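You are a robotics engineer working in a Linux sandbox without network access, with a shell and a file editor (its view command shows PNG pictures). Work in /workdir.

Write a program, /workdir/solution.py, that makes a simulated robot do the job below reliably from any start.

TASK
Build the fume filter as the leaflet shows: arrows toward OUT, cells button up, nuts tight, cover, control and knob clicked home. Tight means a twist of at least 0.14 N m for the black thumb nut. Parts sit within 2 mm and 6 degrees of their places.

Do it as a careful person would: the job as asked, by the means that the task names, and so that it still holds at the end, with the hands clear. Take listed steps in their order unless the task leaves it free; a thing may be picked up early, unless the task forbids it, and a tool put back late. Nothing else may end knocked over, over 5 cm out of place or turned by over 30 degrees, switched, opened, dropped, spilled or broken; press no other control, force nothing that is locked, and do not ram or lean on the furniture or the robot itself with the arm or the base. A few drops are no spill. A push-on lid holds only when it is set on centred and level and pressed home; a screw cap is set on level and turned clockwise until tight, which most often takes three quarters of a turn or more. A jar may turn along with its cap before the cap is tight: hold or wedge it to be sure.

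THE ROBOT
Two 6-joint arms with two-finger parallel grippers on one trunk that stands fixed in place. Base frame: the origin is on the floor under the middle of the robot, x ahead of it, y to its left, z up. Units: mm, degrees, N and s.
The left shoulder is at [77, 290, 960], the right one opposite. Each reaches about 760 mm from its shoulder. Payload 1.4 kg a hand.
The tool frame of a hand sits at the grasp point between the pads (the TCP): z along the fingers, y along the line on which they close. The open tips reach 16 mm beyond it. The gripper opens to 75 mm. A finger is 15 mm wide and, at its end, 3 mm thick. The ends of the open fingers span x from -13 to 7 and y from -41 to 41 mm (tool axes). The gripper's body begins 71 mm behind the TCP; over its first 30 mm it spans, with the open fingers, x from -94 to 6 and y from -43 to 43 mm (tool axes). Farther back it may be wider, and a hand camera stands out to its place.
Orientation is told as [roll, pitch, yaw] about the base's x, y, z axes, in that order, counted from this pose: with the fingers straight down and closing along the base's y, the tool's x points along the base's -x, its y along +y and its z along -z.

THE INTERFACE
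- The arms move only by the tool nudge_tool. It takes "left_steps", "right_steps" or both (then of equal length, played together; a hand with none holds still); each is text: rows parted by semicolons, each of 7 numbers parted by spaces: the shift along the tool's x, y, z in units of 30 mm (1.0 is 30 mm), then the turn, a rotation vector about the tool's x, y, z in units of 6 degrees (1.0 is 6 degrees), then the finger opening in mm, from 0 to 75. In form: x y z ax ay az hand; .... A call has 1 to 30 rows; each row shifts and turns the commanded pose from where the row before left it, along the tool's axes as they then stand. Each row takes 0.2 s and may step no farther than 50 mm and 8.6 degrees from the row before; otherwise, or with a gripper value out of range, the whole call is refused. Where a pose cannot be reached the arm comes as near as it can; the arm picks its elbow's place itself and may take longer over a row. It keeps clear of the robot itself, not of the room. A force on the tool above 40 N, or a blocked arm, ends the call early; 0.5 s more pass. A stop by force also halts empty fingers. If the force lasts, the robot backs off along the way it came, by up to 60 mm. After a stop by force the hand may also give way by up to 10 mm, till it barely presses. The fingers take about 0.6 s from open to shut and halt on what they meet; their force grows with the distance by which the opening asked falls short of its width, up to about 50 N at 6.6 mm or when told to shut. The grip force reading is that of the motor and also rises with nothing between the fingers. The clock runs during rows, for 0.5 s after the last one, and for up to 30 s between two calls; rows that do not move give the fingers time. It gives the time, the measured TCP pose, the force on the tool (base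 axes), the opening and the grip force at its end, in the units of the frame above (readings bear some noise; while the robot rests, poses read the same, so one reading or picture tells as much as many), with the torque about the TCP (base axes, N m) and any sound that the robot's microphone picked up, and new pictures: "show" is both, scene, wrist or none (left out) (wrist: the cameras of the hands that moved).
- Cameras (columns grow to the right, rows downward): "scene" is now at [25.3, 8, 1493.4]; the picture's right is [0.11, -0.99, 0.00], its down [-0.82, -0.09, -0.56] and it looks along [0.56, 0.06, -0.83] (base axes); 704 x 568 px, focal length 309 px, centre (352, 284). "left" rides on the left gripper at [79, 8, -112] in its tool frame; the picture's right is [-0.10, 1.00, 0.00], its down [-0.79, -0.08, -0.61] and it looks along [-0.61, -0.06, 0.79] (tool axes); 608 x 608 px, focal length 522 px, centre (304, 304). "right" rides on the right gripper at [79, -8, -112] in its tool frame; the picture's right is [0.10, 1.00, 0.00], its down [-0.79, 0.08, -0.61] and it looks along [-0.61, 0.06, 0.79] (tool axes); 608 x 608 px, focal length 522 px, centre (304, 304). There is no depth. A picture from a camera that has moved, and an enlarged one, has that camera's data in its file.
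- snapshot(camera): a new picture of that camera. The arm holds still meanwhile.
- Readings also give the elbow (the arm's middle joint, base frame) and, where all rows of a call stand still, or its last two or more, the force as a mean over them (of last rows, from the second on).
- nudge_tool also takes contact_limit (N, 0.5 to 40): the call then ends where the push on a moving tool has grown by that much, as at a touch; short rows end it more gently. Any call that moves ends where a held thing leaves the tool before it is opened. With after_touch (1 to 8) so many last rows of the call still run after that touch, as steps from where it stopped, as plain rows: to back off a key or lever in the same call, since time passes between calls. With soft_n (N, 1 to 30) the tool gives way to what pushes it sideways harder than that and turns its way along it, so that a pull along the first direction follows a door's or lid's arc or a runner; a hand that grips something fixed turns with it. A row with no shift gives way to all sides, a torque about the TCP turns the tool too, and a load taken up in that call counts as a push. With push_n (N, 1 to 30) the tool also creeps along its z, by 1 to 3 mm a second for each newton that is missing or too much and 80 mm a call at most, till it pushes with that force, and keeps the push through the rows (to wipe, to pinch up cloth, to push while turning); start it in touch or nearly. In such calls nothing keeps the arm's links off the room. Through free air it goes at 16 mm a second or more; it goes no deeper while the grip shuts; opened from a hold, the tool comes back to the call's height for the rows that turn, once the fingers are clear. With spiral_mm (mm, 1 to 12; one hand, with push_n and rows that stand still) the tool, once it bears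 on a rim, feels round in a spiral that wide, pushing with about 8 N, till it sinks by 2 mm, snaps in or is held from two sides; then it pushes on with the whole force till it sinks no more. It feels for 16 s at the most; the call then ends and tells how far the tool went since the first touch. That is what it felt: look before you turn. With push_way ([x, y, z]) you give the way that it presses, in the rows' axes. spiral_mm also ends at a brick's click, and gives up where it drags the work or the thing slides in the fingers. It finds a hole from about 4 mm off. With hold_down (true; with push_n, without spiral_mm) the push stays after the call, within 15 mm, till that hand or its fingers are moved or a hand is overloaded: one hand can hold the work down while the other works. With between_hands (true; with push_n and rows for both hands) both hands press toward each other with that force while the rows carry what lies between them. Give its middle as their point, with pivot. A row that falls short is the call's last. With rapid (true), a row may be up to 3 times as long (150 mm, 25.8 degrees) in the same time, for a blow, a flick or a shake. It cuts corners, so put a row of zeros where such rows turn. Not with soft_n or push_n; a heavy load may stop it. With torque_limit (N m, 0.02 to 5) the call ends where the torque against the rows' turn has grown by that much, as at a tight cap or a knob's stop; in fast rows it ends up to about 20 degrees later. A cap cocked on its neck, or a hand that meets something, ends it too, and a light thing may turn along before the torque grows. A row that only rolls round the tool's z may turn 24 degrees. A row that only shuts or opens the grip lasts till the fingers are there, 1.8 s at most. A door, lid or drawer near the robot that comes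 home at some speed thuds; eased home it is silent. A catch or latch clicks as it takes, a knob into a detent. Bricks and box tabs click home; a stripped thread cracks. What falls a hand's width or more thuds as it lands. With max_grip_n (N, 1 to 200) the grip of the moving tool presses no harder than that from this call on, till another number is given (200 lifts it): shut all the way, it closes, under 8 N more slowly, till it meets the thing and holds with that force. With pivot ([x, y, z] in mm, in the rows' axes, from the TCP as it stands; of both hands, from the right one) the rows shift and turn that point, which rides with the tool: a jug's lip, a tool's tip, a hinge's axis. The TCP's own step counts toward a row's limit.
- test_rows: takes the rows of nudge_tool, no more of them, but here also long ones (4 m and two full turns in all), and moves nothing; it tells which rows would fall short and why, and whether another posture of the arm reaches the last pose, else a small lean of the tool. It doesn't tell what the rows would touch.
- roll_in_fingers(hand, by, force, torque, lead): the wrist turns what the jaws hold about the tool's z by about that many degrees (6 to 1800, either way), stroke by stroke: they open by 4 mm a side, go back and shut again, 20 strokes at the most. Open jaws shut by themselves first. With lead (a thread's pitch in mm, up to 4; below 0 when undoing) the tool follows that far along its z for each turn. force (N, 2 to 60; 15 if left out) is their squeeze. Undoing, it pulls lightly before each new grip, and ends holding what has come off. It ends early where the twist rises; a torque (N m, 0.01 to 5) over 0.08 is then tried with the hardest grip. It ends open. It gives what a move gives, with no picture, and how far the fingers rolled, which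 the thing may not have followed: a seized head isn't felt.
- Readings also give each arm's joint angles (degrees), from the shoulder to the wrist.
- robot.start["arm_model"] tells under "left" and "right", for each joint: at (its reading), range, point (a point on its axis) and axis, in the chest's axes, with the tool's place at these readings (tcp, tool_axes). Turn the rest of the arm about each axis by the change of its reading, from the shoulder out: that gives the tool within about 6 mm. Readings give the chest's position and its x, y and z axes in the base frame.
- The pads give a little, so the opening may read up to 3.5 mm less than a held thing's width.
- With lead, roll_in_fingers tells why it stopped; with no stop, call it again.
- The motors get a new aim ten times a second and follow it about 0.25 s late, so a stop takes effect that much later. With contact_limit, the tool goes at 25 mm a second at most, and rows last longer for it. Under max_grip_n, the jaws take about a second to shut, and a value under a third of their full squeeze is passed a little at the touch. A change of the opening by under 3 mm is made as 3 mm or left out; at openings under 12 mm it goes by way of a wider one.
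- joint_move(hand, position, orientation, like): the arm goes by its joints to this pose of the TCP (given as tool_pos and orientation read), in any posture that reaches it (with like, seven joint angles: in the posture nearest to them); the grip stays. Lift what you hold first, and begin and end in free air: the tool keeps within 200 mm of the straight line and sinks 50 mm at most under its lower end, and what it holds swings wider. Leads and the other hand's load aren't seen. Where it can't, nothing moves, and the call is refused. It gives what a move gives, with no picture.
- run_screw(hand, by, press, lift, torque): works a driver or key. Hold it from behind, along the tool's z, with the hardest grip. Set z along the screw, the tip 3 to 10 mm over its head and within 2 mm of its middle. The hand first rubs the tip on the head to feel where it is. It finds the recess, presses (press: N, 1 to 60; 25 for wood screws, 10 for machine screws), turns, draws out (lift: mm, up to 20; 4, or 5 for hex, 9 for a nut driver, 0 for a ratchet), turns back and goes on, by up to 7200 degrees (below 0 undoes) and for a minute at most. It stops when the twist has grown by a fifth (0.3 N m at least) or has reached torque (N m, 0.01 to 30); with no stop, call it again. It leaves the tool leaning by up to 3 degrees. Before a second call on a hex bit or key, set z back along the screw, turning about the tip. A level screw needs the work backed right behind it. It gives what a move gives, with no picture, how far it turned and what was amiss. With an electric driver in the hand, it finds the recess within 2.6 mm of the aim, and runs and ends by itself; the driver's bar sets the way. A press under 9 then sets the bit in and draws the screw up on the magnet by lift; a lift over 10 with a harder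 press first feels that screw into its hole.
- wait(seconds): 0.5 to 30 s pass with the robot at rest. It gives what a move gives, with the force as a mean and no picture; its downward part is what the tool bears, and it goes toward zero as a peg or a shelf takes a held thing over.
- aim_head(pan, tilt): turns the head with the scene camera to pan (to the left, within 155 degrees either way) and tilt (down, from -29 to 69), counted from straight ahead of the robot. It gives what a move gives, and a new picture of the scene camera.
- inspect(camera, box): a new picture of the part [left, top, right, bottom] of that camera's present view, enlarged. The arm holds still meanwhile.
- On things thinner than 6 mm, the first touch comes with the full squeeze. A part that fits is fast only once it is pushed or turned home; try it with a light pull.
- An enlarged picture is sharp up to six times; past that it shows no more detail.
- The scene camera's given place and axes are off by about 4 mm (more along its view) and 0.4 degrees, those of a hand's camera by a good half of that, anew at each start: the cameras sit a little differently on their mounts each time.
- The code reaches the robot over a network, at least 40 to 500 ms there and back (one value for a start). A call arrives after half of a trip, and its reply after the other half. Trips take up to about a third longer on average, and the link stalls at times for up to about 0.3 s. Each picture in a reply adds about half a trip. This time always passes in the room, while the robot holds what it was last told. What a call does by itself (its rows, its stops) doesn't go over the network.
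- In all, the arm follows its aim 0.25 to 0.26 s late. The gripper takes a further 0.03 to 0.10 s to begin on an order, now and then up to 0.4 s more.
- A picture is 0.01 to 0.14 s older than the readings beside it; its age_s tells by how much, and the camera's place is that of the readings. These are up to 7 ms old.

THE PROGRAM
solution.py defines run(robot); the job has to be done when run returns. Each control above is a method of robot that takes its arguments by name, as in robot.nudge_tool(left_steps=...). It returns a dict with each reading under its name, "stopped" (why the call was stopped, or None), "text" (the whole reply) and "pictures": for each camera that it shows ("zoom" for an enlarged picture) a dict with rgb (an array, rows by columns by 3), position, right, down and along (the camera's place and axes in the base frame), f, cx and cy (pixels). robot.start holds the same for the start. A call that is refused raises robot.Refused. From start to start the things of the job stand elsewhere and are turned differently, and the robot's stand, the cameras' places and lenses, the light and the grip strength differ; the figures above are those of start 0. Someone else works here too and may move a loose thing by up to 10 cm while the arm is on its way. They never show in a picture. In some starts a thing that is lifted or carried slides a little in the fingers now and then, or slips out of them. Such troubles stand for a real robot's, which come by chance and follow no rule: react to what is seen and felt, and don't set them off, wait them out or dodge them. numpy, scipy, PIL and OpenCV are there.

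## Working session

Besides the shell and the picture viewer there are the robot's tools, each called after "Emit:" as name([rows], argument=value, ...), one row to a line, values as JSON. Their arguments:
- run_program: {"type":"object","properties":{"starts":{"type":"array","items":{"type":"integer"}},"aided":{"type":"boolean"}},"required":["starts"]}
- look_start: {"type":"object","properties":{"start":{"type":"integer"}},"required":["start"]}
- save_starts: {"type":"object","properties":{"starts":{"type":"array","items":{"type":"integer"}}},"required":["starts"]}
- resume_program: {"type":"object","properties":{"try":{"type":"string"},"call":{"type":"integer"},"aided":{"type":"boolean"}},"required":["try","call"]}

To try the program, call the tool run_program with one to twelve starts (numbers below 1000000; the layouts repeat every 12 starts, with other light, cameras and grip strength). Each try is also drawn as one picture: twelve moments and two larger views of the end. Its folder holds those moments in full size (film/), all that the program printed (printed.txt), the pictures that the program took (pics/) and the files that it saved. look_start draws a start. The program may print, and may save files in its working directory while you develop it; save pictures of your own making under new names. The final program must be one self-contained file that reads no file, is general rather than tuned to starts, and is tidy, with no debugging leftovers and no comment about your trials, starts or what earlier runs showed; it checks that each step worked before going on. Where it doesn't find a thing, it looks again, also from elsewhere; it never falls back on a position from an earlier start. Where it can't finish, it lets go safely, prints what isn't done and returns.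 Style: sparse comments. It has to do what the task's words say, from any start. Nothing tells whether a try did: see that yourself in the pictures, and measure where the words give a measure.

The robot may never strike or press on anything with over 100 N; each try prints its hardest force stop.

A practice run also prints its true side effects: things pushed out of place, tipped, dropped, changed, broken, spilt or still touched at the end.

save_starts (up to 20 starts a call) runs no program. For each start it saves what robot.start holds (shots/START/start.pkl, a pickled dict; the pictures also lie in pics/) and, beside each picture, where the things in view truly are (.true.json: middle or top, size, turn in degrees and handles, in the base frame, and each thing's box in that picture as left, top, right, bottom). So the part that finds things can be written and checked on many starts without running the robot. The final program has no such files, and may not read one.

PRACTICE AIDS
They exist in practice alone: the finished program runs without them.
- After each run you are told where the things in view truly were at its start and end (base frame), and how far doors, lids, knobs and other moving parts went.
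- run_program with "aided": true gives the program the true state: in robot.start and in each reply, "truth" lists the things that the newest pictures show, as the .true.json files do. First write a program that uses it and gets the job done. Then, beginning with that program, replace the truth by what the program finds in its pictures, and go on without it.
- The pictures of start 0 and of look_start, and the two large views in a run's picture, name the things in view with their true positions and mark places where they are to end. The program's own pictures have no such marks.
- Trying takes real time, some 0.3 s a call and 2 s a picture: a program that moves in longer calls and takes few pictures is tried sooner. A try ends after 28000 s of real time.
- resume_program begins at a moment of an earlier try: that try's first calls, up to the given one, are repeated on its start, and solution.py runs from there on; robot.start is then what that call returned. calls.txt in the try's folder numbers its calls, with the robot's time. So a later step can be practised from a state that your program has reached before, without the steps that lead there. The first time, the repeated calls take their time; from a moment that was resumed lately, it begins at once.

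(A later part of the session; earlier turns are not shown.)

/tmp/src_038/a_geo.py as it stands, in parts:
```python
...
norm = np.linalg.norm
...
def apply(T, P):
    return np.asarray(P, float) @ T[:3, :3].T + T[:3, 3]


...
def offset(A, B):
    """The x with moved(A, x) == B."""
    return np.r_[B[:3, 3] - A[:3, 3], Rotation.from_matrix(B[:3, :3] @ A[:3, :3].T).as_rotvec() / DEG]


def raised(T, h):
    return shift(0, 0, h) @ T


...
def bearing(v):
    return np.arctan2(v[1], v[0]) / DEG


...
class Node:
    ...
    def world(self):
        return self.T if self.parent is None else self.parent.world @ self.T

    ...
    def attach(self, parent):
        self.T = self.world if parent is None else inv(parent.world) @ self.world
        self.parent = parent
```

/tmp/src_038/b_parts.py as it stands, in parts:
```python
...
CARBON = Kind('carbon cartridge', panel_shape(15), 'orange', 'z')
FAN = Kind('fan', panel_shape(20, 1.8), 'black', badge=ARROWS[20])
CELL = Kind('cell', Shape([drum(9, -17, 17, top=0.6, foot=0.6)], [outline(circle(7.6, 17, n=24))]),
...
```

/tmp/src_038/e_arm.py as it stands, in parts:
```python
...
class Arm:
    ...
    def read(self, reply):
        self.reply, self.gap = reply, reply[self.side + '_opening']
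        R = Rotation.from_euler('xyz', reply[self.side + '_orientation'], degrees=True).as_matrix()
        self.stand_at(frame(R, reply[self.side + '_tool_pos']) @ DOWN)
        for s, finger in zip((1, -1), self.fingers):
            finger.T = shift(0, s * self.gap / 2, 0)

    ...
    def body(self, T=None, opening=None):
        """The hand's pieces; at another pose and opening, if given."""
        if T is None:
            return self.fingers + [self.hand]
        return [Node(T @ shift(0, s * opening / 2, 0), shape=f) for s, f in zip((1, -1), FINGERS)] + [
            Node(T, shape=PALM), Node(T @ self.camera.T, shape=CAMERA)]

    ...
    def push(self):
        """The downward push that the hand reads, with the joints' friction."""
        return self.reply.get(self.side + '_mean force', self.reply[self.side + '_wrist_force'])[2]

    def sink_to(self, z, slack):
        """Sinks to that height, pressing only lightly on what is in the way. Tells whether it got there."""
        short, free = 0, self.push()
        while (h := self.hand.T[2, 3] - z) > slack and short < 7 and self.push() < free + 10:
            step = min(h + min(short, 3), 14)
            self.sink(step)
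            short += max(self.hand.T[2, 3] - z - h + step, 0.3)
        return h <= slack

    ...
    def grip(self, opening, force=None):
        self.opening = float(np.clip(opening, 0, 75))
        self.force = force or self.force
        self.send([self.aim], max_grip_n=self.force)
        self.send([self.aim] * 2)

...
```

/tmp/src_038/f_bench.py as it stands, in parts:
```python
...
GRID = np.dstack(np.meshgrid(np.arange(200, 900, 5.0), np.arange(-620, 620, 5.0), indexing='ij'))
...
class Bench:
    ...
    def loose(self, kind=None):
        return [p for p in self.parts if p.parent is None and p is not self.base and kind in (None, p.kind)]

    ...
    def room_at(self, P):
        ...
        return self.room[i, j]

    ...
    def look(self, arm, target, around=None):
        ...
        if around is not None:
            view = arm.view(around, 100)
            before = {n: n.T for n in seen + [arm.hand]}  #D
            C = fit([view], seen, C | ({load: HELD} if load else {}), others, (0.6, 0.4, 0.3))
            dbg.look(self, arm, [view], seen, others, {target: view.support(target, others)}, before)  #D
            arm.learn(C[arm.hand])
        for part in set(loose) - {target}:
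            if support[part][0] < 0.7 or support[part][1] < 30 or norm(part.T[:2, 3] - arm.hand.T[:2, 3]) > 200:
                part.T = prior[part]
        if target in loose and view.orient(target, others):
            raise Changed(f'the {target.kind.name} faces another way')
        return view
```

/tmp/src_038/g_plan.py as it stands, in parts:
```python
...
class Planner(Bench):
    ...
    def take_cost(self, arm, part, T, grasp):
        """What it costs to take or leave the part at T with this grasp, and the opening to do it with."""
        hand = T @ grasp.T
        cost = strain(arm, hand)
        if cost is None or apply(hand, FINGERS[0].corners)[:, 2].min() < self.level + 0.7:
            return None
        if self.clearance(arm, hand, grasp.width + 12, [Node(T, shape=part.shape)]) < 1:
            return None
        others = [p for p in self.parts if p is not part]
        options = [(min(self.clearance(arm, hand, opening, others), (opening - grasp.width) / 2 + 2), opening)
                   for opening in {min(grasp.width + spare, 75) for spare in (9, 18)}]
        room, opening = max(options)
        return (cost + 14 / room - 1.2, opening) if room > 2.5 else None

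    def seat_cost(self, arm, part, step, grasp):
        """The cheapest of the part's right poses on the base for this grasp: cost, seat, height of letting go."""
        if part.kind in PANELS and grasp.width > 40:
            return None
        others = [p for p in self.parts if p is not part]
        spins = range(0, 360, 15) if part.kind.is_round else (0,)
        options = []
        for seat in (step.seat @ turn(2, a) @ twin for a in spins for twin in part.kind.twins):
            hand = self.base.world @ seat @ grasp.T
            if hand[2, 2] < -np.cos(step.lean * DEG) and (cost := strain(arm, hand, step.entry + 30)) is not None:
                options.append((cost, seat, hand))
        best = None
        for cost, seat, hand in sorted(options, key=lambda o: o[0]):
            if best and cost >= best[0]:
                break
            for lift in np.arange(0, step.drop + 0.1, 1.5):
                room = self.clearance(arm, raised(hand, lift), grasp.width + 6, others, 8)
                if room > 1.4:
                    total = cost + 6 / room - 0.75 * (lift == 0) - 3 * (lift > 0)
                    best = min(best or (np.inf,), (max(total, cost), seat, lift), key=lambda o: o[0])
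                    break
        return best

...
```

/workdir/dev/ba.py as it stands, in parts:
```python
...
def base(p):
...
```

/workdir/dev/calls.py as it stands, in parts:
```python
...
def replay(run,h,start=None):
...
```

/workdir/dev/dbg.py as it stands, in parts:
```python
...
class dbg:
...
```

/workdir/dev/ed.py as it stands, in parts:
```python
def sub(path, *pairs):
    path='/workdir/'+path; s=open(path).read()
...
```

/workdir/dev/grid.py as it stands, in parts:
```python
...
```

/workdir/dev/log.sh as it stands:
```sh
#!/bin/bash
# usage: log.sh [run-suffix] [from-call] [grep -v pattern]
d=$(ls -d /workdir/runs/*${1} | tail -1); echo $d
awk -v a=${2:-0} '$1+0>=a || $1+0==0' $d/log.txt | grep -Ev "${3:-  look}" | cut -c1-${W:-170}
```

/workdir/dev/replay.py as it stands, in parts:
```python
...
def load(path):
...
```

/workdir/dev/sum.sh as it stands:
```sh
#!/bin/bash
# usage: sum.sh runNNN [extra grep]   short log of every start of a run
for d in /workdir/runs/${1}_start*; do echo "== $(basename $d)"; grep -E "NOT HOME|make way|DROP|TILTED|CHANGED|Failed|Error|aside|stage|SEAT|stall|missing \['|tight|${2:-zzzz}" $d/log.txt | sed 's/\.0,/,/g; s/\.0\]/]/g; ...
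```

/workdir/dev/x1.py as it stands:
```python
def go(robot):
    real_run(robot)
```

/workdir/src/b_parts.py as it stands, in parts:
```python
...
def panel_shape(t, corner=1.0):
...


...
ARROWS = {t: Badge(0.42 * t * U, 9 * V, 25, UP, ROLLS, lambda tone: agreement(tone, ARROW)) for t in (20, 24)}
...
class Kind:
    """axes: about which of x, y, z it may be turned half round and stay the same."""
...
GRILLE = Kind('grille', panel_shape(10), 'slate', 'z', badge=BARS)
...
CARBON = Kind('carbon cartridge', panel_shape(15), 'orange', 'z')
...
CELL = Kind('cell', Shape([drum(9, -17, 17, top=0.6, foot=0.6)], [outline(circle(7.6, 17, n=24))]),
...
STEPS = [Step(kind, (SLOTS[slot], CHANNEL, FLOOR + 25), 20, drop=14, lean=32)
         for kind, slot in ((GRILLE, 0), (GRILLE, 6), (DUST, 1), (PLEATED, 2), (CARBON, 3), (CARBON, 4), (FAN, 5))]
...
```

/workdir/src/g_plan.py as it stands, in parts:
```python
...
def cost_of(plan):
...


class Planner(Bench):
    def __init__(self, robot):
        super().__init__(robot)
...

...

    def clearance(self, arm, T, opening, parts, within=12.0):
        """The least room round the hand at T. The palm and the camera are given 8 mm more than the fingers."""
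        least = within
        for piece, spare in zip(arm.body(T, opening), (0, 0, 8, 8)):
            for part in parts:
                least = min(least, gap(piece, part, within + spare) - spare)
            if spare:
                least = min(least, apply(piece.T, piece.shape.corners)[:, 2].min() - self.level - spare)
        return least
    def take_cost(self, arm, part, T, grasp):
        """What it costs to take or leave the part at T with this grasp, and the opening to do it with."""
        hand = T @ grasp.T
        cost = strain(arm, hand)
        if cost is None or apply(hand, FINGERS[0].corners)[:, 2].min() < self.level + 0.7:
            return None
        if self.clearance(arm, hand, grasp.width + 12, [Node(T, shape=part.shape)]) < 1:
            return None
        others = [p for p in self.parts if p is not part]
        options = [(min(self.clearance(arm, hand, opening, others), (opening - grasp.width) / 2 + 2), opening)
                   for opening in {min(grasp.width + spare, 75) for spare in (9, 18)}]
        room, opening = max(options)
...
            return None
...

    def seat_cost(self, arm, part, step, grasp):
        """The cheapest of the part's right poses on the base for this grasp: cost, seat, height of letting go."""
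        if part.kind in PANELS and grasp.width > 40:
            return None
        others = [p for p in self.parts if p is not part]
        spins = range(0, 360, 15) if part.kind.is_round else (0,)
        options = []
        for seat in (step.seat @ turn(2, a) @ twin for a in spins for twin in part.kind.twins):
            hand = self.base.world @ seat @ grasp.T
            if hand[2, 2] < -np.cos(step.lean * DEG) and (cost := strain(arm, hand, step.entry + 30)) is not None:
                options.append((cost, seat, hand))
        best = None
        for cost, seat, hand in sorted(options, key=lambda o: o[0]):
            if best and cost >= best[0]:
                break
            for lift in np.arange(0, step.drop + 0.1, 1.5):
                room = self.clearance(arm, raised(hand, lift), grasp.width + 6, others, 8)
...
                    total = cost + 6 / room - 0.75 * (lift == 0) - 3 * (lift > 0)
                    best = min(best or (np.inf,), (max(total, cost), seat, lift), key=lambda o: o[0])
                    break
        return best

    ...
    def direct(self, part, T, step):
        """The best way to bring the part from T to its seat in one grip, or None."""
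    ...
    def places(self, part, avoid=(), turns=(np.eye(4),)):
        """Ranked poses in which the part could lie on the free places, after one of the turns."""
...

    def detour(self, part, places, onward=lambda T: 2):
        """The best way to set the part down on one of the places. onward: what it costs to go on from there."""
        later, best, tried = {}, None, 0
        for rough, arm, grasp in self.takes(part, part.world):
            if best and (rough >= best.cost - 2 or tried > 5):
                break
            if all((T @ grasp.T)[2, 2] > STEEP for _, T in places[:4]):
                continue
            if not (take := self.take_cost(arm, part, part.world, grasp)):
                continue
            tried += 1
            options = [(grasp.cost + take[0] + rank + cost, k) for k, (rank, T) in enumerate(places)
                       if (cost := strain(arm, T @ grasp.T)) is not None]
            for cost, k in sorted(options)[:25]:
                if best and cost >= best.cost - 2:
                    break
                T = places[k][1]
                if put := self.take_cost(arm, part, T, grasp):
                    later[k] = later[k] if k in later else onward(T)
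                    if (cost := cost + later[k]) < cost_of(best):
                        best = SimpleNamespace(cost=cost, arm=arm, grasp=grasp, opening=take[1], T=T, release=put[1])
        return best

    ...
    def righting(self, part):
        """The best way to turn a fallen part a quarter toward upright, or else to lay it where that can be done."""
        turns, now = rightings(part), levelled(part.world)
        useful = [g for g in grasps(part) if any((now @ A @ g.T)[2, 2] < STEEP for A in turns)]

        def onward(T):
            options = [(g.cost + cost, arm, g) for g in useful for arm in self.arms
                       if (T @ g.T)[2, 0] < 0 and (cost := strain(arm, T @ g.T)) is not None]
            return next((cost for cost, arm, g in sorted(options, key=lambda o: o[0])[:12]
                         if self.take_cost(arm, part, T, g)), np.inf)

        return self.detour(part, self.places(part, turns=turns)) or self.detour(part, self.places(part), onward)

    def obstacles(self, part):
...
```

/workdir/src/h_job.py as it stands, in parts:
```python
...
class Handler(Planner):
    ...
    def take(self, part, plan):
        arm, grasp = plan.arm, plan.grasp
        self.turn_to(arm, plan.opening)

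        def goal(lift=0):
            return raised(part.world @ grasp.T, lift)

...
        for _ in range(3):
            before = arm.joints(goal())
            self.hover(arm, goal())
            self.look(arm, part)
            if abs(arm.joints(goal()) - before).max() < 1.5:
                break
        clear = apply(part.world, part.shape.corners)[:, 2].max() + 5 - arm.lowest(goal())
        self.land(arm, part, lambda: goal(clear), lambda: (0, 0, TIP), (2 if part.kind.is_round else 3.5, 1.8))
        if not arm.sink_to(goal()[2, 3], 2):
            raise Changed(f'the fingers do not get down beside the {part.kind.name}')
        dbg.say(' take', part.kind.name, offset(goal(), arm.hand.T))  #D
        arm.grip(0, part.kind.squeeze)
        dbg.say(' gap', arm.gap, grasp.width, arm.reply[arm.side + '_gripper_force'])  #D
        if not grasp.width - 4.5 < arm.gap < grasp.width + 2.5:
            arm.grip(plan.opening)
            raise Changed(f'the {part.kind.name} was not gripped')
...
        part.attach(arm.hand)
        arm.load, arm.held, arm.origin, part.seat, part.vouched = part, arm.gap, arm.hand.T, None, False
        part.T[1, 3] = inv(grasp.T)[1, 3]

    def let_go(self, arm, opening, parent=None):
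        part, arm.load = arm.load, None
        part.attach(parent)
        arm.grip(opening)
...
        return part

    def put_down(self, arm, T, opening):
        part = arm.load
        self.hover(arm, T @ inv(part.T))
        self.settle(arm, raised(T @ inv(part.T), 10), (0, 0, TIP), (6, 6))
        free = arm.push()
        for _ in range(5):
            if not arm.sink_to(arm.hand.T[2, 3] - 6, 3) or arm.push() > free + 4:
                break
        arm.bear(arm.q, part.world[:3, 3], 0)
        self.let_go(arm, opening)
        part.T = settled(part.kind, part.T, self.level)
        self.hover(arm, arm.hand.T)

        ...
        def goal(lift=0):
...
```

View /tmp/m.jpg

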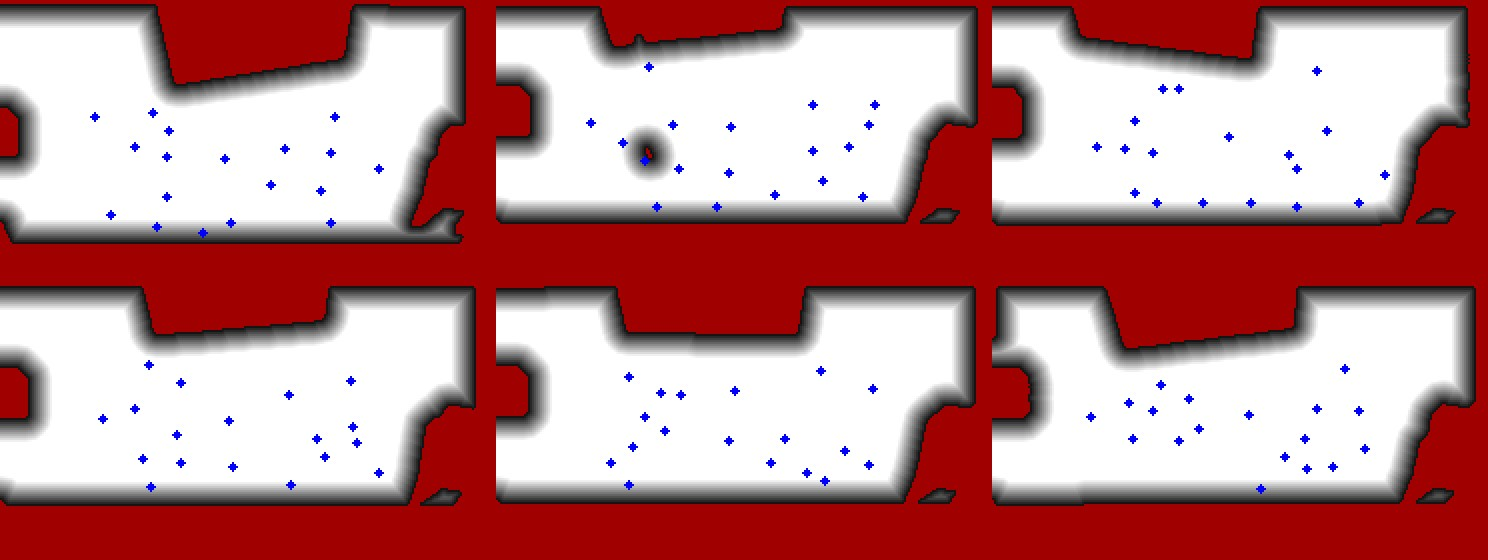

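```bash
cd /workdir; rm -rf /tmp/src_038; cp -r src /tmp/src_038; cat dev/ed.py; grep -n "balked\|over_clutter\|bite=9, badge" src/*.py; python - <<'E'
exec(open('/workdir/dev/ed.py').read())
if 'balked' not in open('src/g_plan.py').read():
    sub('src/b_parts.py',"FAN = Kind('fan', panel_shape(20, 1.8), 'black', badge=ARROWS[20])","FAN = Kind('fan', panel_shape(20, 1.8), 'black', bite=9, badge=ARROWS[20])")
    sub('src/g_plan.py','''class Planner(Bench):
''','''class Planner(Bench):
    def __init__(self, robot):
        super().__init__(robot)
        self.balked = []  # poses of the hand from which a part could not be taken

    def over_clutter(self, arm, T, opening):
        """Whether the hand at T hangs low over things on the table that are not parts."""
        P = np.vstack([apply(n.T, n.shape.edges[::3, :3]) for n in arm.body(T, opening)])
        front = GRID[(self.room > 40).any(1).argmax(), 0, 0]
        return (self.room_at(P[(P[:, 2] < self.level + 60) & (P[:, 0] > front)]) < 10).any()

''','''        return (cost + 14 / room - 1.2, opening) if room > 2.5 else None
''','''        if room <= 2.5:
            return None
        cost += 8 * self.over_clutter(arm, hand, opening) + 3 * sum(norm(offset(A, hand)) < 20 for A in self.balked)
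        return cost + 14 / room - 1.2, opening
''','''                if room > 1.4:
''','''                if room > (2.4 if 0 < lift < step.drop - 1.5 else 1.4):
''')
    sub('src/h_job.py','''            return raised(part.world @ grasp.T, lift)

        for _ in range(3):
''','''            return raised(part.world @ grasp.T, lift)

        self.balked.append(goal())
        for _ in range(3):
''','''        part.attach(arm.hand)
        arm.load, arm.held''','''        self.balked.pop()
        part.attach(arm.hand)
        arm.load, arm.held''','''        arm.grip(opening)
        return part
''','''        arm.grip(opening)
        if arm.gap < arm.opening - 1:  # fingers that are wedged between the neighbours would lift them
            arm.grip(max(arm.gap - 3, arm.held + 1.5))
        return part
''')
E
cat dev/t_plan.py | head -30
```

```text
def sub(path, *pairs):
    path='/workdir/'+path; s=open(path).read()
    for a,b in zip(pairs[::2],pairs[1::2]):
        assert s.count(a)==1,(path,a,s.count(a)); s=s.replace(a,b)
    open(path,'w').write(s)
def cut(path, a, b, new):
    path='/workdir/'+path; s=open(path).read(); assert s.count(a)==1,(a,s.count(a)); i=s.index(a); j=s.index(b,i+1) if b else len(s)
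    open(path,'w').write(s[:i]+new+s[j:])
exec(open('/workdir/dev/data.py').read())
class FakeRobot:
    start=pickle.load(open('/workdir/shots/0/start.pkl','rb'))
def bench(s):
    B=Planner(FakeRobot); B.level=740; B.parts=true_parts(s); B.base=B.parts[0]
    for k in B.missing(): B.parts.append(Part(k,resting(k,turn(2,-90),*{CONTROL:(380,-100),KNOB:(380,-400)}[k],740)))
    B.room=np.minimum(GRID[...,0]-330,790-GRID[...,0]).clip(0); return B
if __name__=='__main__':
  for s in map(int,sys.argv[1:]):
    B=bench(s); B.base.T=shift(425,-45,740)@turn(2,-135); print('layout',s)
    for p in B.loose():
        if gap(p,B.base)<20:
            t=time.time(); d=B.detour(p,None); print(' clear',p.kind.name,d and (d.arm.side,d.T[:2,3]),'%.1fs'%(time.time()-t)); p.T=d.T
    for st in STEPS:
        t=time.time(); o=[(B.direct(p,p.T,st),p) for p in B.loose(st.kind)]; d,p=min(o,key=lambda o:o[0].cost if o[0] else 99); msg=''
        if d is None:
            e=B.detour(p,st)
            if e is None: print('  ',st.kind.name,p.T[:2,3],'NO WAY'); p.seat=p.T=st.seat; p.parent=B.base; continue
            msg='via %s lean %.0f'%(e.T[:2,3],angle((p.T@e.grasp.T)[:3,2],-UP)); p.T=e.T; d=B.direct(p,p.T,st)
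        H=B.base.world@d.seat@d.grasp.T
        print('  %-16s'%st.kind.name,p.T[:2,3],d.arm.side[0],'c%.1f lean%.0f w%.0f o%.0f lift%.1f'%(d.cost,angle(H[:3,2],-UP),d.grasp.width,d.opening,d.lift),d.arm.joints(H).round(0),msg,'%.1fs'%(time.time()-t))
        p.seat=p.T=d.seat; p.parent=B.base
```

```bash
cd /workdir; sed -i 's/if room > (2.4 if 0 < lift < step.drop - 1.5 else 1.4):/if room > (4 if 0 < lift < step.drop - 1.5 else 1.4):/' src/g_plan.py; cat > /tmp/t.py <<'E'
exec(open('/workdir/dev/replay.py').read())
dbg.f=open('/dev/null','w')
B,a=load('runs/038_start11/k_0874.pkl')
p=B.loose(FAN)[0]; t=time.time(); d=B.direct(p,p.world,STEPS[6]); print(d.cost,d.lift,time.time()-t)
B,a=load('runs/038_start8/k_0415.pkl')
p=[p for p in B.loose(GRILLE) if p.T[1,3]>400][0]
for k in range(4):
    t=time.time(); d=B.righting(p); H=p.world@d.grasp.T
    print(round(d.cost,1),d.arm.side,H[:3,2].round(2),B.over_clutter(d.arm,H,d.opening),d.T[:3,3].round(),B.over_clutter(d.arm,d.T@d.grasp.T,d.opening),round(time.time()-t,1)); B.balked.append(H)
B,a=load('runs/038_start8/k_0371.pkl')
p=[p for p in B.loose(GRILLE) if abs(p.T[1,3]-282)<20][0]
d=B.righting(p); H=p.world@d.grasp.T
print(round(d.cost,1),d.arm.side,H[:3,2].round(2),B.over_clutter(d.arm,H,d.opening),d.T[:3,3].round(),B.over_clutter(d.arm,d.T@d.grasp.T,d.opening))
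E
python /tmp/t.py; W=150 dev/sum.sh 038 'LEAN' | awk '/== 038_start3/,/== 038_start8/' | grep -v TILTED | head -70
```

```text
1.988212675960859 13.5 0.2215104103088379
15.7 left [ 0.2 -0.4 -0.9] True [455. 115. 759.] False 0.8
18.7 left [ 0.2 -0.4 -0.9] True [455. 115. 759.] False 0.8
21.7 left [ 0.2 -0.4 -0.9] True [455. 115. 759.] False 0.8
24.7 left [ 0.2 -0.4 -0.9] True [455. 115. 759.] False 0.8
12.9 left [ 0.7 -0.  -0.8] False [530. 460. 759.] True
== 038_start3
 16 18 aside damper ring [390.5 -26.8 739.4] [ 425. -215. 739.4] right
 45 78 aside speed control [ 384.2 -141.8 745.4] [ 485. -260. 745.4] right
 50 88 CHANGED the speed control is not where it was
 59 98 aside damper ring [ 514.7 -120.5 739.4] [ 470. -275. 739.4] right
 126 225 LEAN grille on cell 15.24 [480.1 202.4 759.3]
 164 298 survey level 735.40 missing ['cell'] 
 164 298 LEAN dust filter on fan 18.31 [529. 262.9 759.8]
 197 365 survey level 735.40 missing ['cell'] 
 197 365 LEAN fan on pleated filter 9.53 [552.2 323.6 761.9]
 232 442 survey level 735.40 missing ['cell'] 
 232 442 LEAN carbon cartridge on cell 10.50 [386.4 58.1 760.6]
 265 507 survey level 735.40 missing ['cell'] 
 265 507 stage grille [675.4 150.5 760.4] left 6.29 10.00 44.99
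 332 634 S grille  [ 0.1 -0. -0.7 -0.1 0. 0. ] true [-59.6 9.1 31. ] yaw 0.00 tilt 0 [746, 796] 
 332 634 stage grille [487.9 207.2 755.8] left 9.69 50.00 1.48
 361 692 CHANGED the grille is not where it was
 370 701 stage grille [463.7 185.6 740.4] left 4.66 50.00 0.05
 395 758 stage grille [439.9 173.9 740.4] right 12.59 50.00 36.00
 438 845 CHANGED the grille is not where it was
 447 859 stage grille [451.6 178. 740.4] left 6.62 50.00 0.06
 476 925 stage grille [440.9 176.9 740.4] left 7.80 50.00 29.99
 506 983 CHANGED the grille is not where it was
 514 992 stage grille [464.7 170.3 740.4] left 7.61 50.00 0.05
 540 1050 stage grille [440.7 175. 740.4] left 7.92 50.00 29.99
 574 1117 CHANGED the grille is not where it was
 582 1126 stage grille [467.1 170.3 740.4] left 8.07 50.00 0.05
 608 1184 stage grille [440.2 175.1 740.4] left 8.00 50.00 29.99
 639 1245 CHANGED the grille is not where it was
 647 1253 stage grille [467.5 170.4 740.4] left 7.95 50.00 0.05
 673 1311 stage grille [440.1 174.8 740.4] left 7.89 50.00 29.99
 738 1432 S grille  [ 0.1 -0. 0.1 0.3 -0. 0.3] true [59.5 9.3 31. ] yaw 1.00 tilt 0 [746, 796] 
 738 1432 stage dust filter [540.6 262.6 741.4] left 5.24 50.00 0.09
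 765 1490 stage dust filter [440.2 277.3 741.4] left 8.45 50.00 30.00
 827 1611 S dust filter  [-0. -0. -0.3 -0.4 -0.1 -0.2] true [-44. 9.5 31. ] yaw 0.00 tilt 0 [746, 796] 
 827 1611 stage pleated filter [508.7 397.5 747.4] left 4.79 50.00 0.13
 853 1663 stage pleated filter [440.2 384.6 747.4] left 6.91 50.00 36.00
 856 1669 CHANGED the pleated filter faces another way
 863 1677 stage pleated filter [441.1 382.6 747.4] left 7.04 50.00 29.98
 899 1750 CHANGED the pleated filter faces another way
 906 1759 stage pleated filter [431.6 383.8 760.4] left 5.31 24.00 19.99
 938 1820 CHANGED the pleated filter faces another way
 945 1828 stage pleated filter [437.2 379.4 760.4] left 5.43 24.00 0.02
1005 1955 S pleated filter  [-0.1 -0.1 -0.4 -0.2 -0.4 0. ] true [-22.7 9.4 31. ] yaw 1.00 tilt 0 [746, 796] 
1005 1955 stage carbon cartridge [676.3 195.1 760.4] left 6.15 15.00 45.00
1070 2075 S carbon cartridge  [-0.1 -0. -0.4 -0. -0.9 -0.1] true [-0.1 9.2 31. ] yaw 0.00 tilt 0 [746, 796] 
1106 2145 S carbon cartridge  [-0. -0.1 -0.2 0. 0.1 -0.1] true [19.1 10. 31. ] yaw 0.00 tilt 0 [746, 796] 
1106 2145 stage fan [550.7 339.3 745.3] left 8.54 50.00 36.04
1157 2247 CHANGED the base is not where it was
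1205 2329 S fan  [-0.2 -0. 0.3 0.3 -0.3 -0. ] true [40.4 9.9 31. ] yaw 0.00 tilt 0 [746, 796] 
1252 2420 S cell  [ 0.1 -0.2 0. 0.5 0.2 0. ] true [-28.8 -47.6 24. ] yaw 81.00 tilt 0 [746, 781] 
1290 2490 S cell  [ 0.2 0.3 0.4 -0.4 0. -0. ] true [-54.3 -47.2 24. ] yaw 132.00 tilt 0 [746, 781] 
== 038_start8
```

```bash
cd /workdir; python - <<'E'
exec(open('/workdir/dev/ed.py').read())
sub('src/g_plan.py','''                    if (cost := cost + later[k]) < cost_of(best):
''','''                    if (cost := grasp.cost + take[0] + places[k][0] + put[0] + later[k]) < cost_of(best):
''','''        return self.detour(part, self.places(part, turns=turns)) or self.detour(part, self.places(part), onward)
''','''        plan = self.detour(part, self.places(part, turns=turns))
        return plan if cost_of(plan) < 18 else min(plan, self.detour(part, self.places(part), onward), key=cost_of)
''','''cost += 8 * self.over_clutter(arm, hand, opening) + 3 * sum''','''cost += 12 * self.over_clutter(arm, hand, opening) + 4 * sum''')
E
python /tmp/t.py; W=250 dev/log.sh 038_start3 540 'zzz' | awk '$1+0<=575' | sed 's/\(plea\|carb\|knob\|cell\|base\|dust\|fan\|damp\|spee\|thum\|hood\):[0-9.]*\(\[[^]]*\]\)\? \?//g' | cut -c1-170; python - <<'E'
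import pickle, numpy as np
c=pickle.load(open('/workdir/runs/038_start3/calls.pkl','rb'))
for i in range(552,575):
    n,a,r=c[i]
    t=r.get('truth')
    print(i+1,n,r.get('left_tool_pos'),r.get('left_opening'),r.get('left_mean force'), [(x['centre'],x.get('tilt')) for x in t if 'grille' in x['name'] and x['centre'][1]>100] if n!='nudge_tool' else '')
E
```

```text
1.988212675960859 13.5 0.20557451248168945
5.7 left [ 0.1  0.1 -1. ] False [455. 115. 739.] False 2.6
8.0 left [-0. -0. -1.] False [395. 130. 739.] False 3.1
9.7 left [ 0.1  0.1 -1. ] False [455. 115. 739.] False 2.7
12.0 left [-0. -0. -1.] False [395. 130. 739.] False 3.2
15.2 left [ 0.7 -0.  -0.8] False [470. 205. 759.] False
/workdir/runs/038_start3
 540  1050   look l [-0.2  0.4 -0.7  0.1 -0.2  0.1] gril:0.84
 540  1050 stage grille [440.7 175.  740.4] left 7.92 50.00 29.99
 543  1054   look l [ 0.7 -0.5 -0.7 -0.1 -0.  -0. ] gril:0.87
 546  1062   settle [-0.5  0.5 -2.5] 0.34 [-0.   0.2  0.2 -0.4  0.2  0.1] [-1. 48. 98. 37. 61. 80.]
 547  1062   look l [ 0.6 -0.4  0.8  0.1 -0.   0. ] gril:0.66[-2.2  1.3 -0.  -0.   0.  -0.3]
 547  1062  landed [ 2.4 -0.6 -1.9  0.3 -0.1  0.3] 1.41
 550  1071   settle [-0.5  0.2  0.7] 0.28 [ 0.  -0.1 -0.2  0.4  0.2 -0.1] [-1. 48. 98. 38. 61. 79.]
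 551  1071   look l [ 0.3 -0.  -0.1  0.1 -0.   0. ] gril:0.62
 551  1071  landed [ 1.3  0.7  0.4  0.1  0.  -0.1] 0.72
 552  1074  take grille [ 1.3  0.1  0.2  0.1  0.  -0.1]
 554  1078  gap 49.60 50.00 17.10
 558  1088   look l [ 0.3 -0.7 -1.1  0.1 -0.3  0.1] gril:0.64 gril:0.98
 564  1102   settle [-1.3 -0.  -2.5] 0.22 [-0.   0.4  0.1 -0.2 -0.2  0.1] [ 24.  23. 148. -47. 103.   9.]
 573  1117    > nudge_tool left hand out of reach, approached as far as the arm can: row 7 (row 7: the arm would meet the robot's body; short by 5.0 mm and 0.0 degrees)
 574  1117   look l [-1.2 -0.7  0.8  0.1 -0.   0. ] gril:0.59 gril:0.19[2.9 9.
 574  1117 CHANGED the grille is not where it was
553 nudge_tool [439.3, 187.8, 755.0] 49.6 [0.39, -0.11, 2.25] 
554 nudge_tool [439.1, 187.6, 755.0] 49.6 [-1.04, 0.07, 3.17] 
555 nudge_tool [438.5, 187.2, 857.4] 49.6 [-0.13, -0.07, -2.47] 
556 joint_move [438.6, 187.3, 857.0] 49.6 None [([438.0, 173.0, 846.0], 90)]
557 nudge_tool [290.3, 188.4, 896.7] 49.6 [2.05, -0.4, 1.1] 
558 snapshot None None None [([303.0, 193.0, 870.0], 5)]
559 joint_move [290.5, 188.5, 896.6] 49.6 None [([303.0, 193.0, 870.0], 5)]
560 nudge_tool [286.2, 190.6, 888.1] 49.6 [-0.77, 2.81, -2.14] 
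561 nudge_tool [285.1, 191.3, 895.8] 49.6 [1.04, 1.18, -3.04] 
562 joint_move [284.8, 191.7, 895.6] 49.6 None [([297.0, 196.0, 869.0], 6)]
563 nudge_tool [426.9, 171.1, 887.0] 49.6 [-3.33, 0.83, 0.14] 
564 nudge_tool [428.9, 169.5, 798.8] 49.6 [0.1, -0.94, 2.64] 
565 nudge_tool [428.5, 169.9, 792.5] 49.6 [-0.23, -0.86, 2.67] 
566 nudge_tool [429.5, 169.3, 790.1] 49.6 [-2.5, -0.33, 7.06] 
567 nudge_tool [433.4, 168.0, 789.3] 49.6 [-3.26, 1.01, 8.35] 
568 nudge_tool [434.1, 168.2, 790.5] 49.6 [-0.47, 0.2, -0.15] 
569 nudge_tool [433.6, 167.2, 790.5] 68.6 [0.04, 0.26, -0.78] 
570 nudge_tool [433.6, 167.2, 790.5] 68.6 [0.37, 0.0, -1.0] 
571 nudge_tool [435.8, 167.0, 884.5] 68.6 [-0.09, 0.91, -3.34] 
572 joint_move [435.7, 167.4, 884.0] 68.6 None [([469.0, 168.0, 745.0], 90)]
573 nudge_tool [307.6, 182.9, 889.7] 68.6 None 
574 snapshot None None None [([469.0, 168.0, 745.0], 90)]
575 joint_move [307.5, 183.3, 889.4] 68.6 None [([469.0, 168.0, 745.0], 90)]
```

```bash
cd /workdir; python - <<'E'
exec(open('/workdir/dev/ed.py').read())
sub('src/e_arm.py','def sink_to(self, z, slack):','def sink_to(self, z, slack, force=10):','self.push() < free + 10:','self.push() < free + force:')
sub('src/h_job.py','arm.sink_to(arm.hand.T[2, 3] - 6, 3) or','arm.sink_to(arm.hand.T[2, 3] - 6, 3, 4) or')
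E
W=260 dev/log.sh 038_start3 1140 'zzz' | awk '$1+0<=1172' | cut -c1-250; python dev/grid.py 2 700 0 runs/038_start3/l_1157.jpg runs/038_start3/s_116*.jpg
```

```text
/workdir/runs/038_start3
1141  2216   look l [-0.3  0.2 -0.  -0.3 -0.1  0. ] fan:0.93
1144  2223   settle [-0.1 -1.2 -0.5] 0.65 [ 0.2  0.1 -0.1  0.2  0.2  0.2] [-15.  28. 110.  21.  87. -11.]
1145  2223   look l [ 0.2 -0.3  0.4  0.  -0.  -0. ] fan:0.93
1145  2223  landed [ 1.2 -2.7 -0.1  0.2  0.3 -0.4] 1.55
1148  2230   settle [-0.4 -0.7 -0. ] 0.41 [ 0.1  0.  -0.1  0.3 -0.  -0. ] [-16.  28. 110.  21.  87. -11.]
1149  2230   look l [-0.   0.1  0.2  0.  -0.   0. ] fan:0.93
1149  2230  landed [-0.6  0.4  0.3  0.   0.2 -0. ] 0.30
1151  2234  take fan [ 0.1  0.8  1.   0.1 -0.  -0. ]
1153  2238  gap 19.30 20.00 16.60
1157  2247   look l [-1.   1.7 -2.1 -0.8 -0.2 -0.2] base:0.15[-2.4  1.1  0.  -0.   0.  -2.2] hood:0.66 cell:0.92 carb:0.20 damp:0.86 damp:0.82 gril:0.37 thum:0.84[ 3.  -6.1 -0.   0.   0.   0. ] thum:0.85 spee:0.68 dust:0.37[-3.7 -0.4  1.   0.1 -1.6 -
1157  2247 CHANGED the base is not where it was
1162  2260   settle [-0.6  0.5 -0.7] 0.12 [-0.1  0.1  0.   0.1  0.   0.2] [ 20.  26. 113.  19.  95.  13.][ WARN:0@0.014] global loadsave.cpp:275 findDecoder imread_('runs/038_start3/s_116*.jpg'): can't open/read file: check file path/integrity
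Traceback (most recent call last):
  File "/workdir/dev/grid.py", line 14, in <module>
    if __name__=='__main__': grid(sys.argv[4:],int(sys.argv[1]),int(sys.argv[2]),float(sys.argv[3]))
                             ~~~~^^^^^^^^^^^^^^^^^^^^^^^^^^^^^^^^^^^^^^^^^^^^^^^^^^^^^^^^^^^^^^^^^^^
  File "/workdir/dev/grid.py", line 7, in grid
    if w: im=cv2.resize(im,(w,im.shape[0]*w//im.shape[1]),interpolation=cv2.INTER_AREA if w<im.shape[1] else cv2.INTER_CUBIC)
                              ^^^^^^^^
AttributeError: 'NoneType' object has no attribute 'shape'
```

View /tmp/m.jpg

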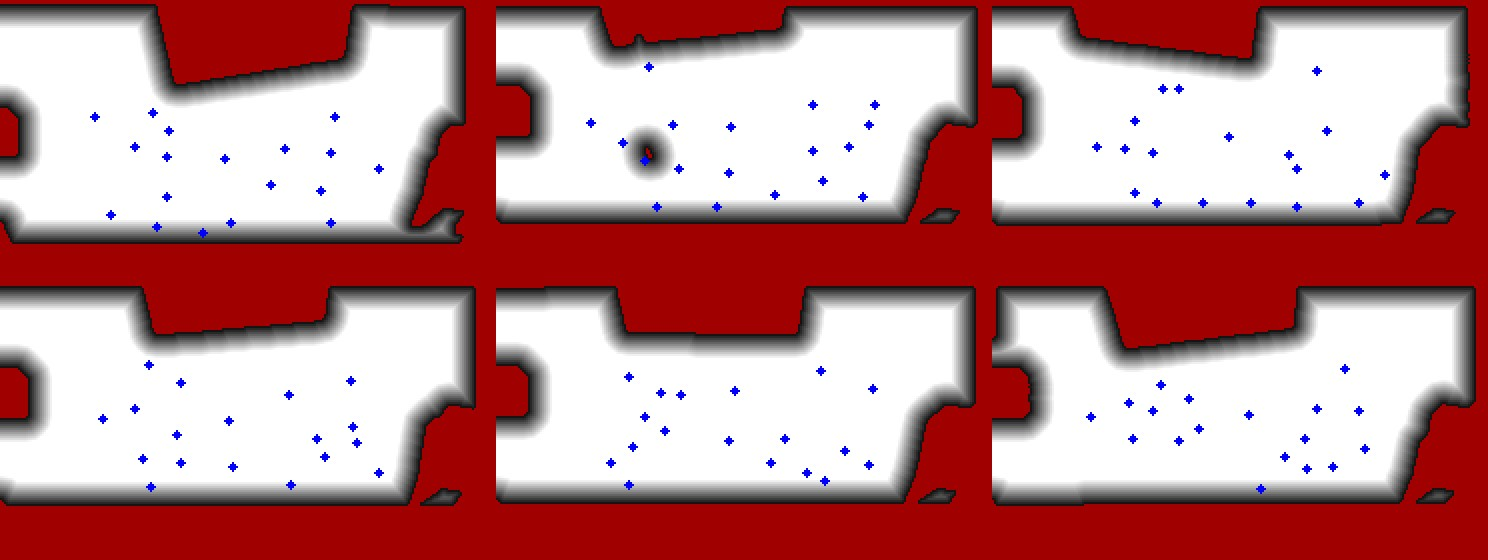

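```bash
cd /workdir; W=200 dev/log.sh 038_start3 1160 'zzz' | awk '$1+0<=1185' | cut -c1-200; python dev/grid.py 1 700 0 runs/038_start3/l_1157.jpg; python - <<'E'
import pickle, numpy as np
c=pickle.load(open('/workdir/runs/038_start3/calls.pkl','rb'))
last=None
for i,(n,a,r) in enumerate(c):
    t=r.get('truth') or []
    b=[(x['centre'],x.get('turn') or x.get('yaw')) for x in t if x['name']=='filter base']
    if b and b!=last and n!='nudge_tool': print(i+1,n,b); last=b
E
```

```text
/workdir/runs/038_start3
1162  2260   settle [-0.6  0.5 -0.7] 0.12 [-0.1  0.1  0.   0.1  0.   0.2] [ 20.  26. 113.  19.  95.  13.]
1178  2281   base? 0 0.71 [-3.6 -6.3 -0.3  0.2 -0.  -3.3]
1178  2281 survey level 735.40 missing [] real 1672
1178  2281 fetch fan [427.5 174.7 760.4] left 1.89 20.00 20.00
1181  2289   look l [ 0.1 -0.3  1.1 -0.1  0.2 -0.1] base:0.74 cell:0.81 gril:0.67 fan:0.92 cell:0.80
1184  2295   settle [-0.4 -0.6 -1. ] 0.39 [-0.   0.3 -0.3  0.3 -0.3  0.1] [ 20.  26. 112.  20.  95.  13.]
1185  2295   look l [ 0.2 -0.   0.2  0.  -0.1  0.1] base:0.88[-2.1  1.4 -0.  -0.  -0.   0.1] cell:0.83 fan:0.91 cell:0.96
1185  2295  landed [-0.1 -0.3 -0.8 -0.1  0.3 -0. ] 0.20
1 joint_move [([559.0, 22.0, 780.0], -64.0)]
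124 joint_move [([435.0, -42.0, 780.0], -131.0)]
```

View /tmp/m.jpg

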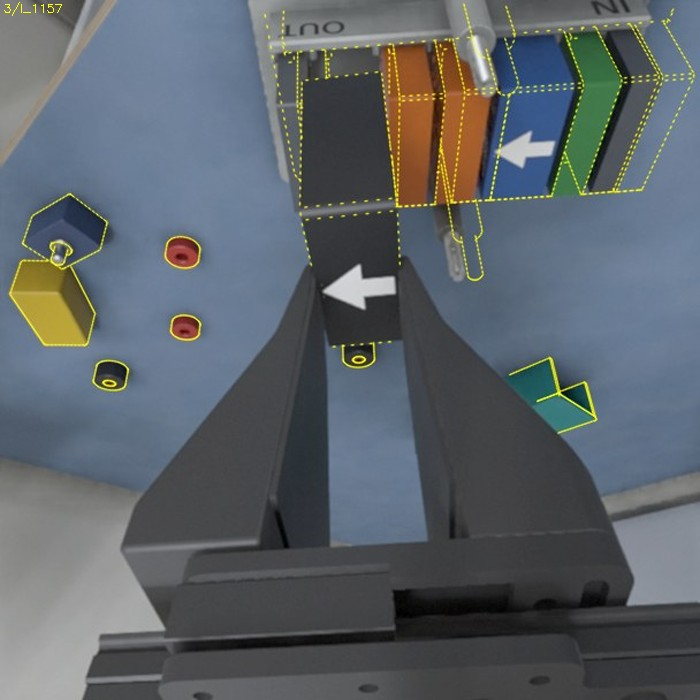

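```bash
cd /workdir; W=400 dev/log.sh 038_start3 1085 'zzz' | awk '$1+0<=1157' | grep -E 'look' | grep -oE '^ *[0-9]+ +[0-9]+ +look . \[[^]]*\]( base:[0-9.]+(\[[^]]*\])?)?' | grep base; python - <<'E'
exec(open('/workdir/dev/replay.py').read())
for f in sorted(glob.glob('/workdir/runs/038_start3/k_11[0-5]*.pkl')):
    B,a=load(f); arm=a[0]
    print(f[-8:-4],B.base.T[:2,3].round(1),round(bearing(B.base.T[:3,0]),1),a[1].kind.name)
E
```

```text
1088  2115   look l [-0.8  2.6 -0.7 -0.5 -0.1  0.1] base:0.66
1093  2125   look l [-0.3 -0.1  0.7  0.2  0.1 -0.1] base:0.69
1098  2134   look l [ 0.   0.1 -0.1  0.   0.  -0. ] base:0.72
1106  2145   look l [-0.2  1.  -1.5 -0.1  0.   0. ] base:0.68
1109  2152   look l [ 0.3  3.3  1.4 -0.2  0.2  0.3] base:0.54[ 0.3 -7.7 -0.  -0.  -0.  -0.1]
1113  2160   look l [-0.6 -2.1 -0.6 -0.   0.4  0.1] base:0.84[ 5.2 11.7 -0.  -0.   0.   3.6]
1157  2247   look l [-1.   1.7 -2.1 -0.8 -0.2 -0.2] base:0.15[-2.4  1.1  0.  -0.   0.  -2.2]
1106 [432.1 -37.4] -130.5 base
1109 [431.1 -38.1] -130.7 fan
1113 [431.4 -45.8] -130.8 fan
1122 [436.6 -34.1] -127.2 fan
1138 [436.6 -34.1] -127.2 fan
1141 [436.6 -34.1] -127.2 fan
1145 [436.6 -34.1] -127.2 fan
1149 [436.6 -34.1] -127.2 fan
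1157 [436.6 -34.1] -127.2 fan
```

```bash
cd /workdir; python - <<'E'
exec(open('/workdir/dev/ed.py').read())
sub('src/f_bench.py','''                part.T = prior[part]
        if target in loose and''','''                part.T = prior[part]
        if self.base in seen and (target in loose or norm(self.base.T[:2, 3] - arm.hand.T[:2, 3]) > 160):
            self.base.T = prior[self.base]
        if target in loose and''')
E
python - <<'E'
exec(open('/workdir/dev/replay.py').read())
m=0
for d in glob.glob('/workdir/runs/036_start*')+glob.glob('/workdir/runs/037_start*'):
  for f in sorted(glob.glob(d+'/k_*.pkl')):
    try: D=pickle.load(open(f,'rb'))
    except Exception: continue
    B,a=load(f)
    if a[1] is B.base:
        x=norm(B.base.T[:2,3]-a[0].hand.T[:2,3])
        if x>m: m=x; print(f[-24:],round(x))
E
python dev/build.py dev/x1.py; du -sh runs; df -h . | tail -1
```

```text
ns/036_start6/k_0113.pkl 75
ns/036_start4/k_0122.pkl 78
ns/036_start2/k_0269.pkl 80
s/037_start10/k_0301.pkl 92
s/037_start10/k_0326.pkl 94
4.5G	runs
/dev/vda        252G  6.4G   75G   8% /
```

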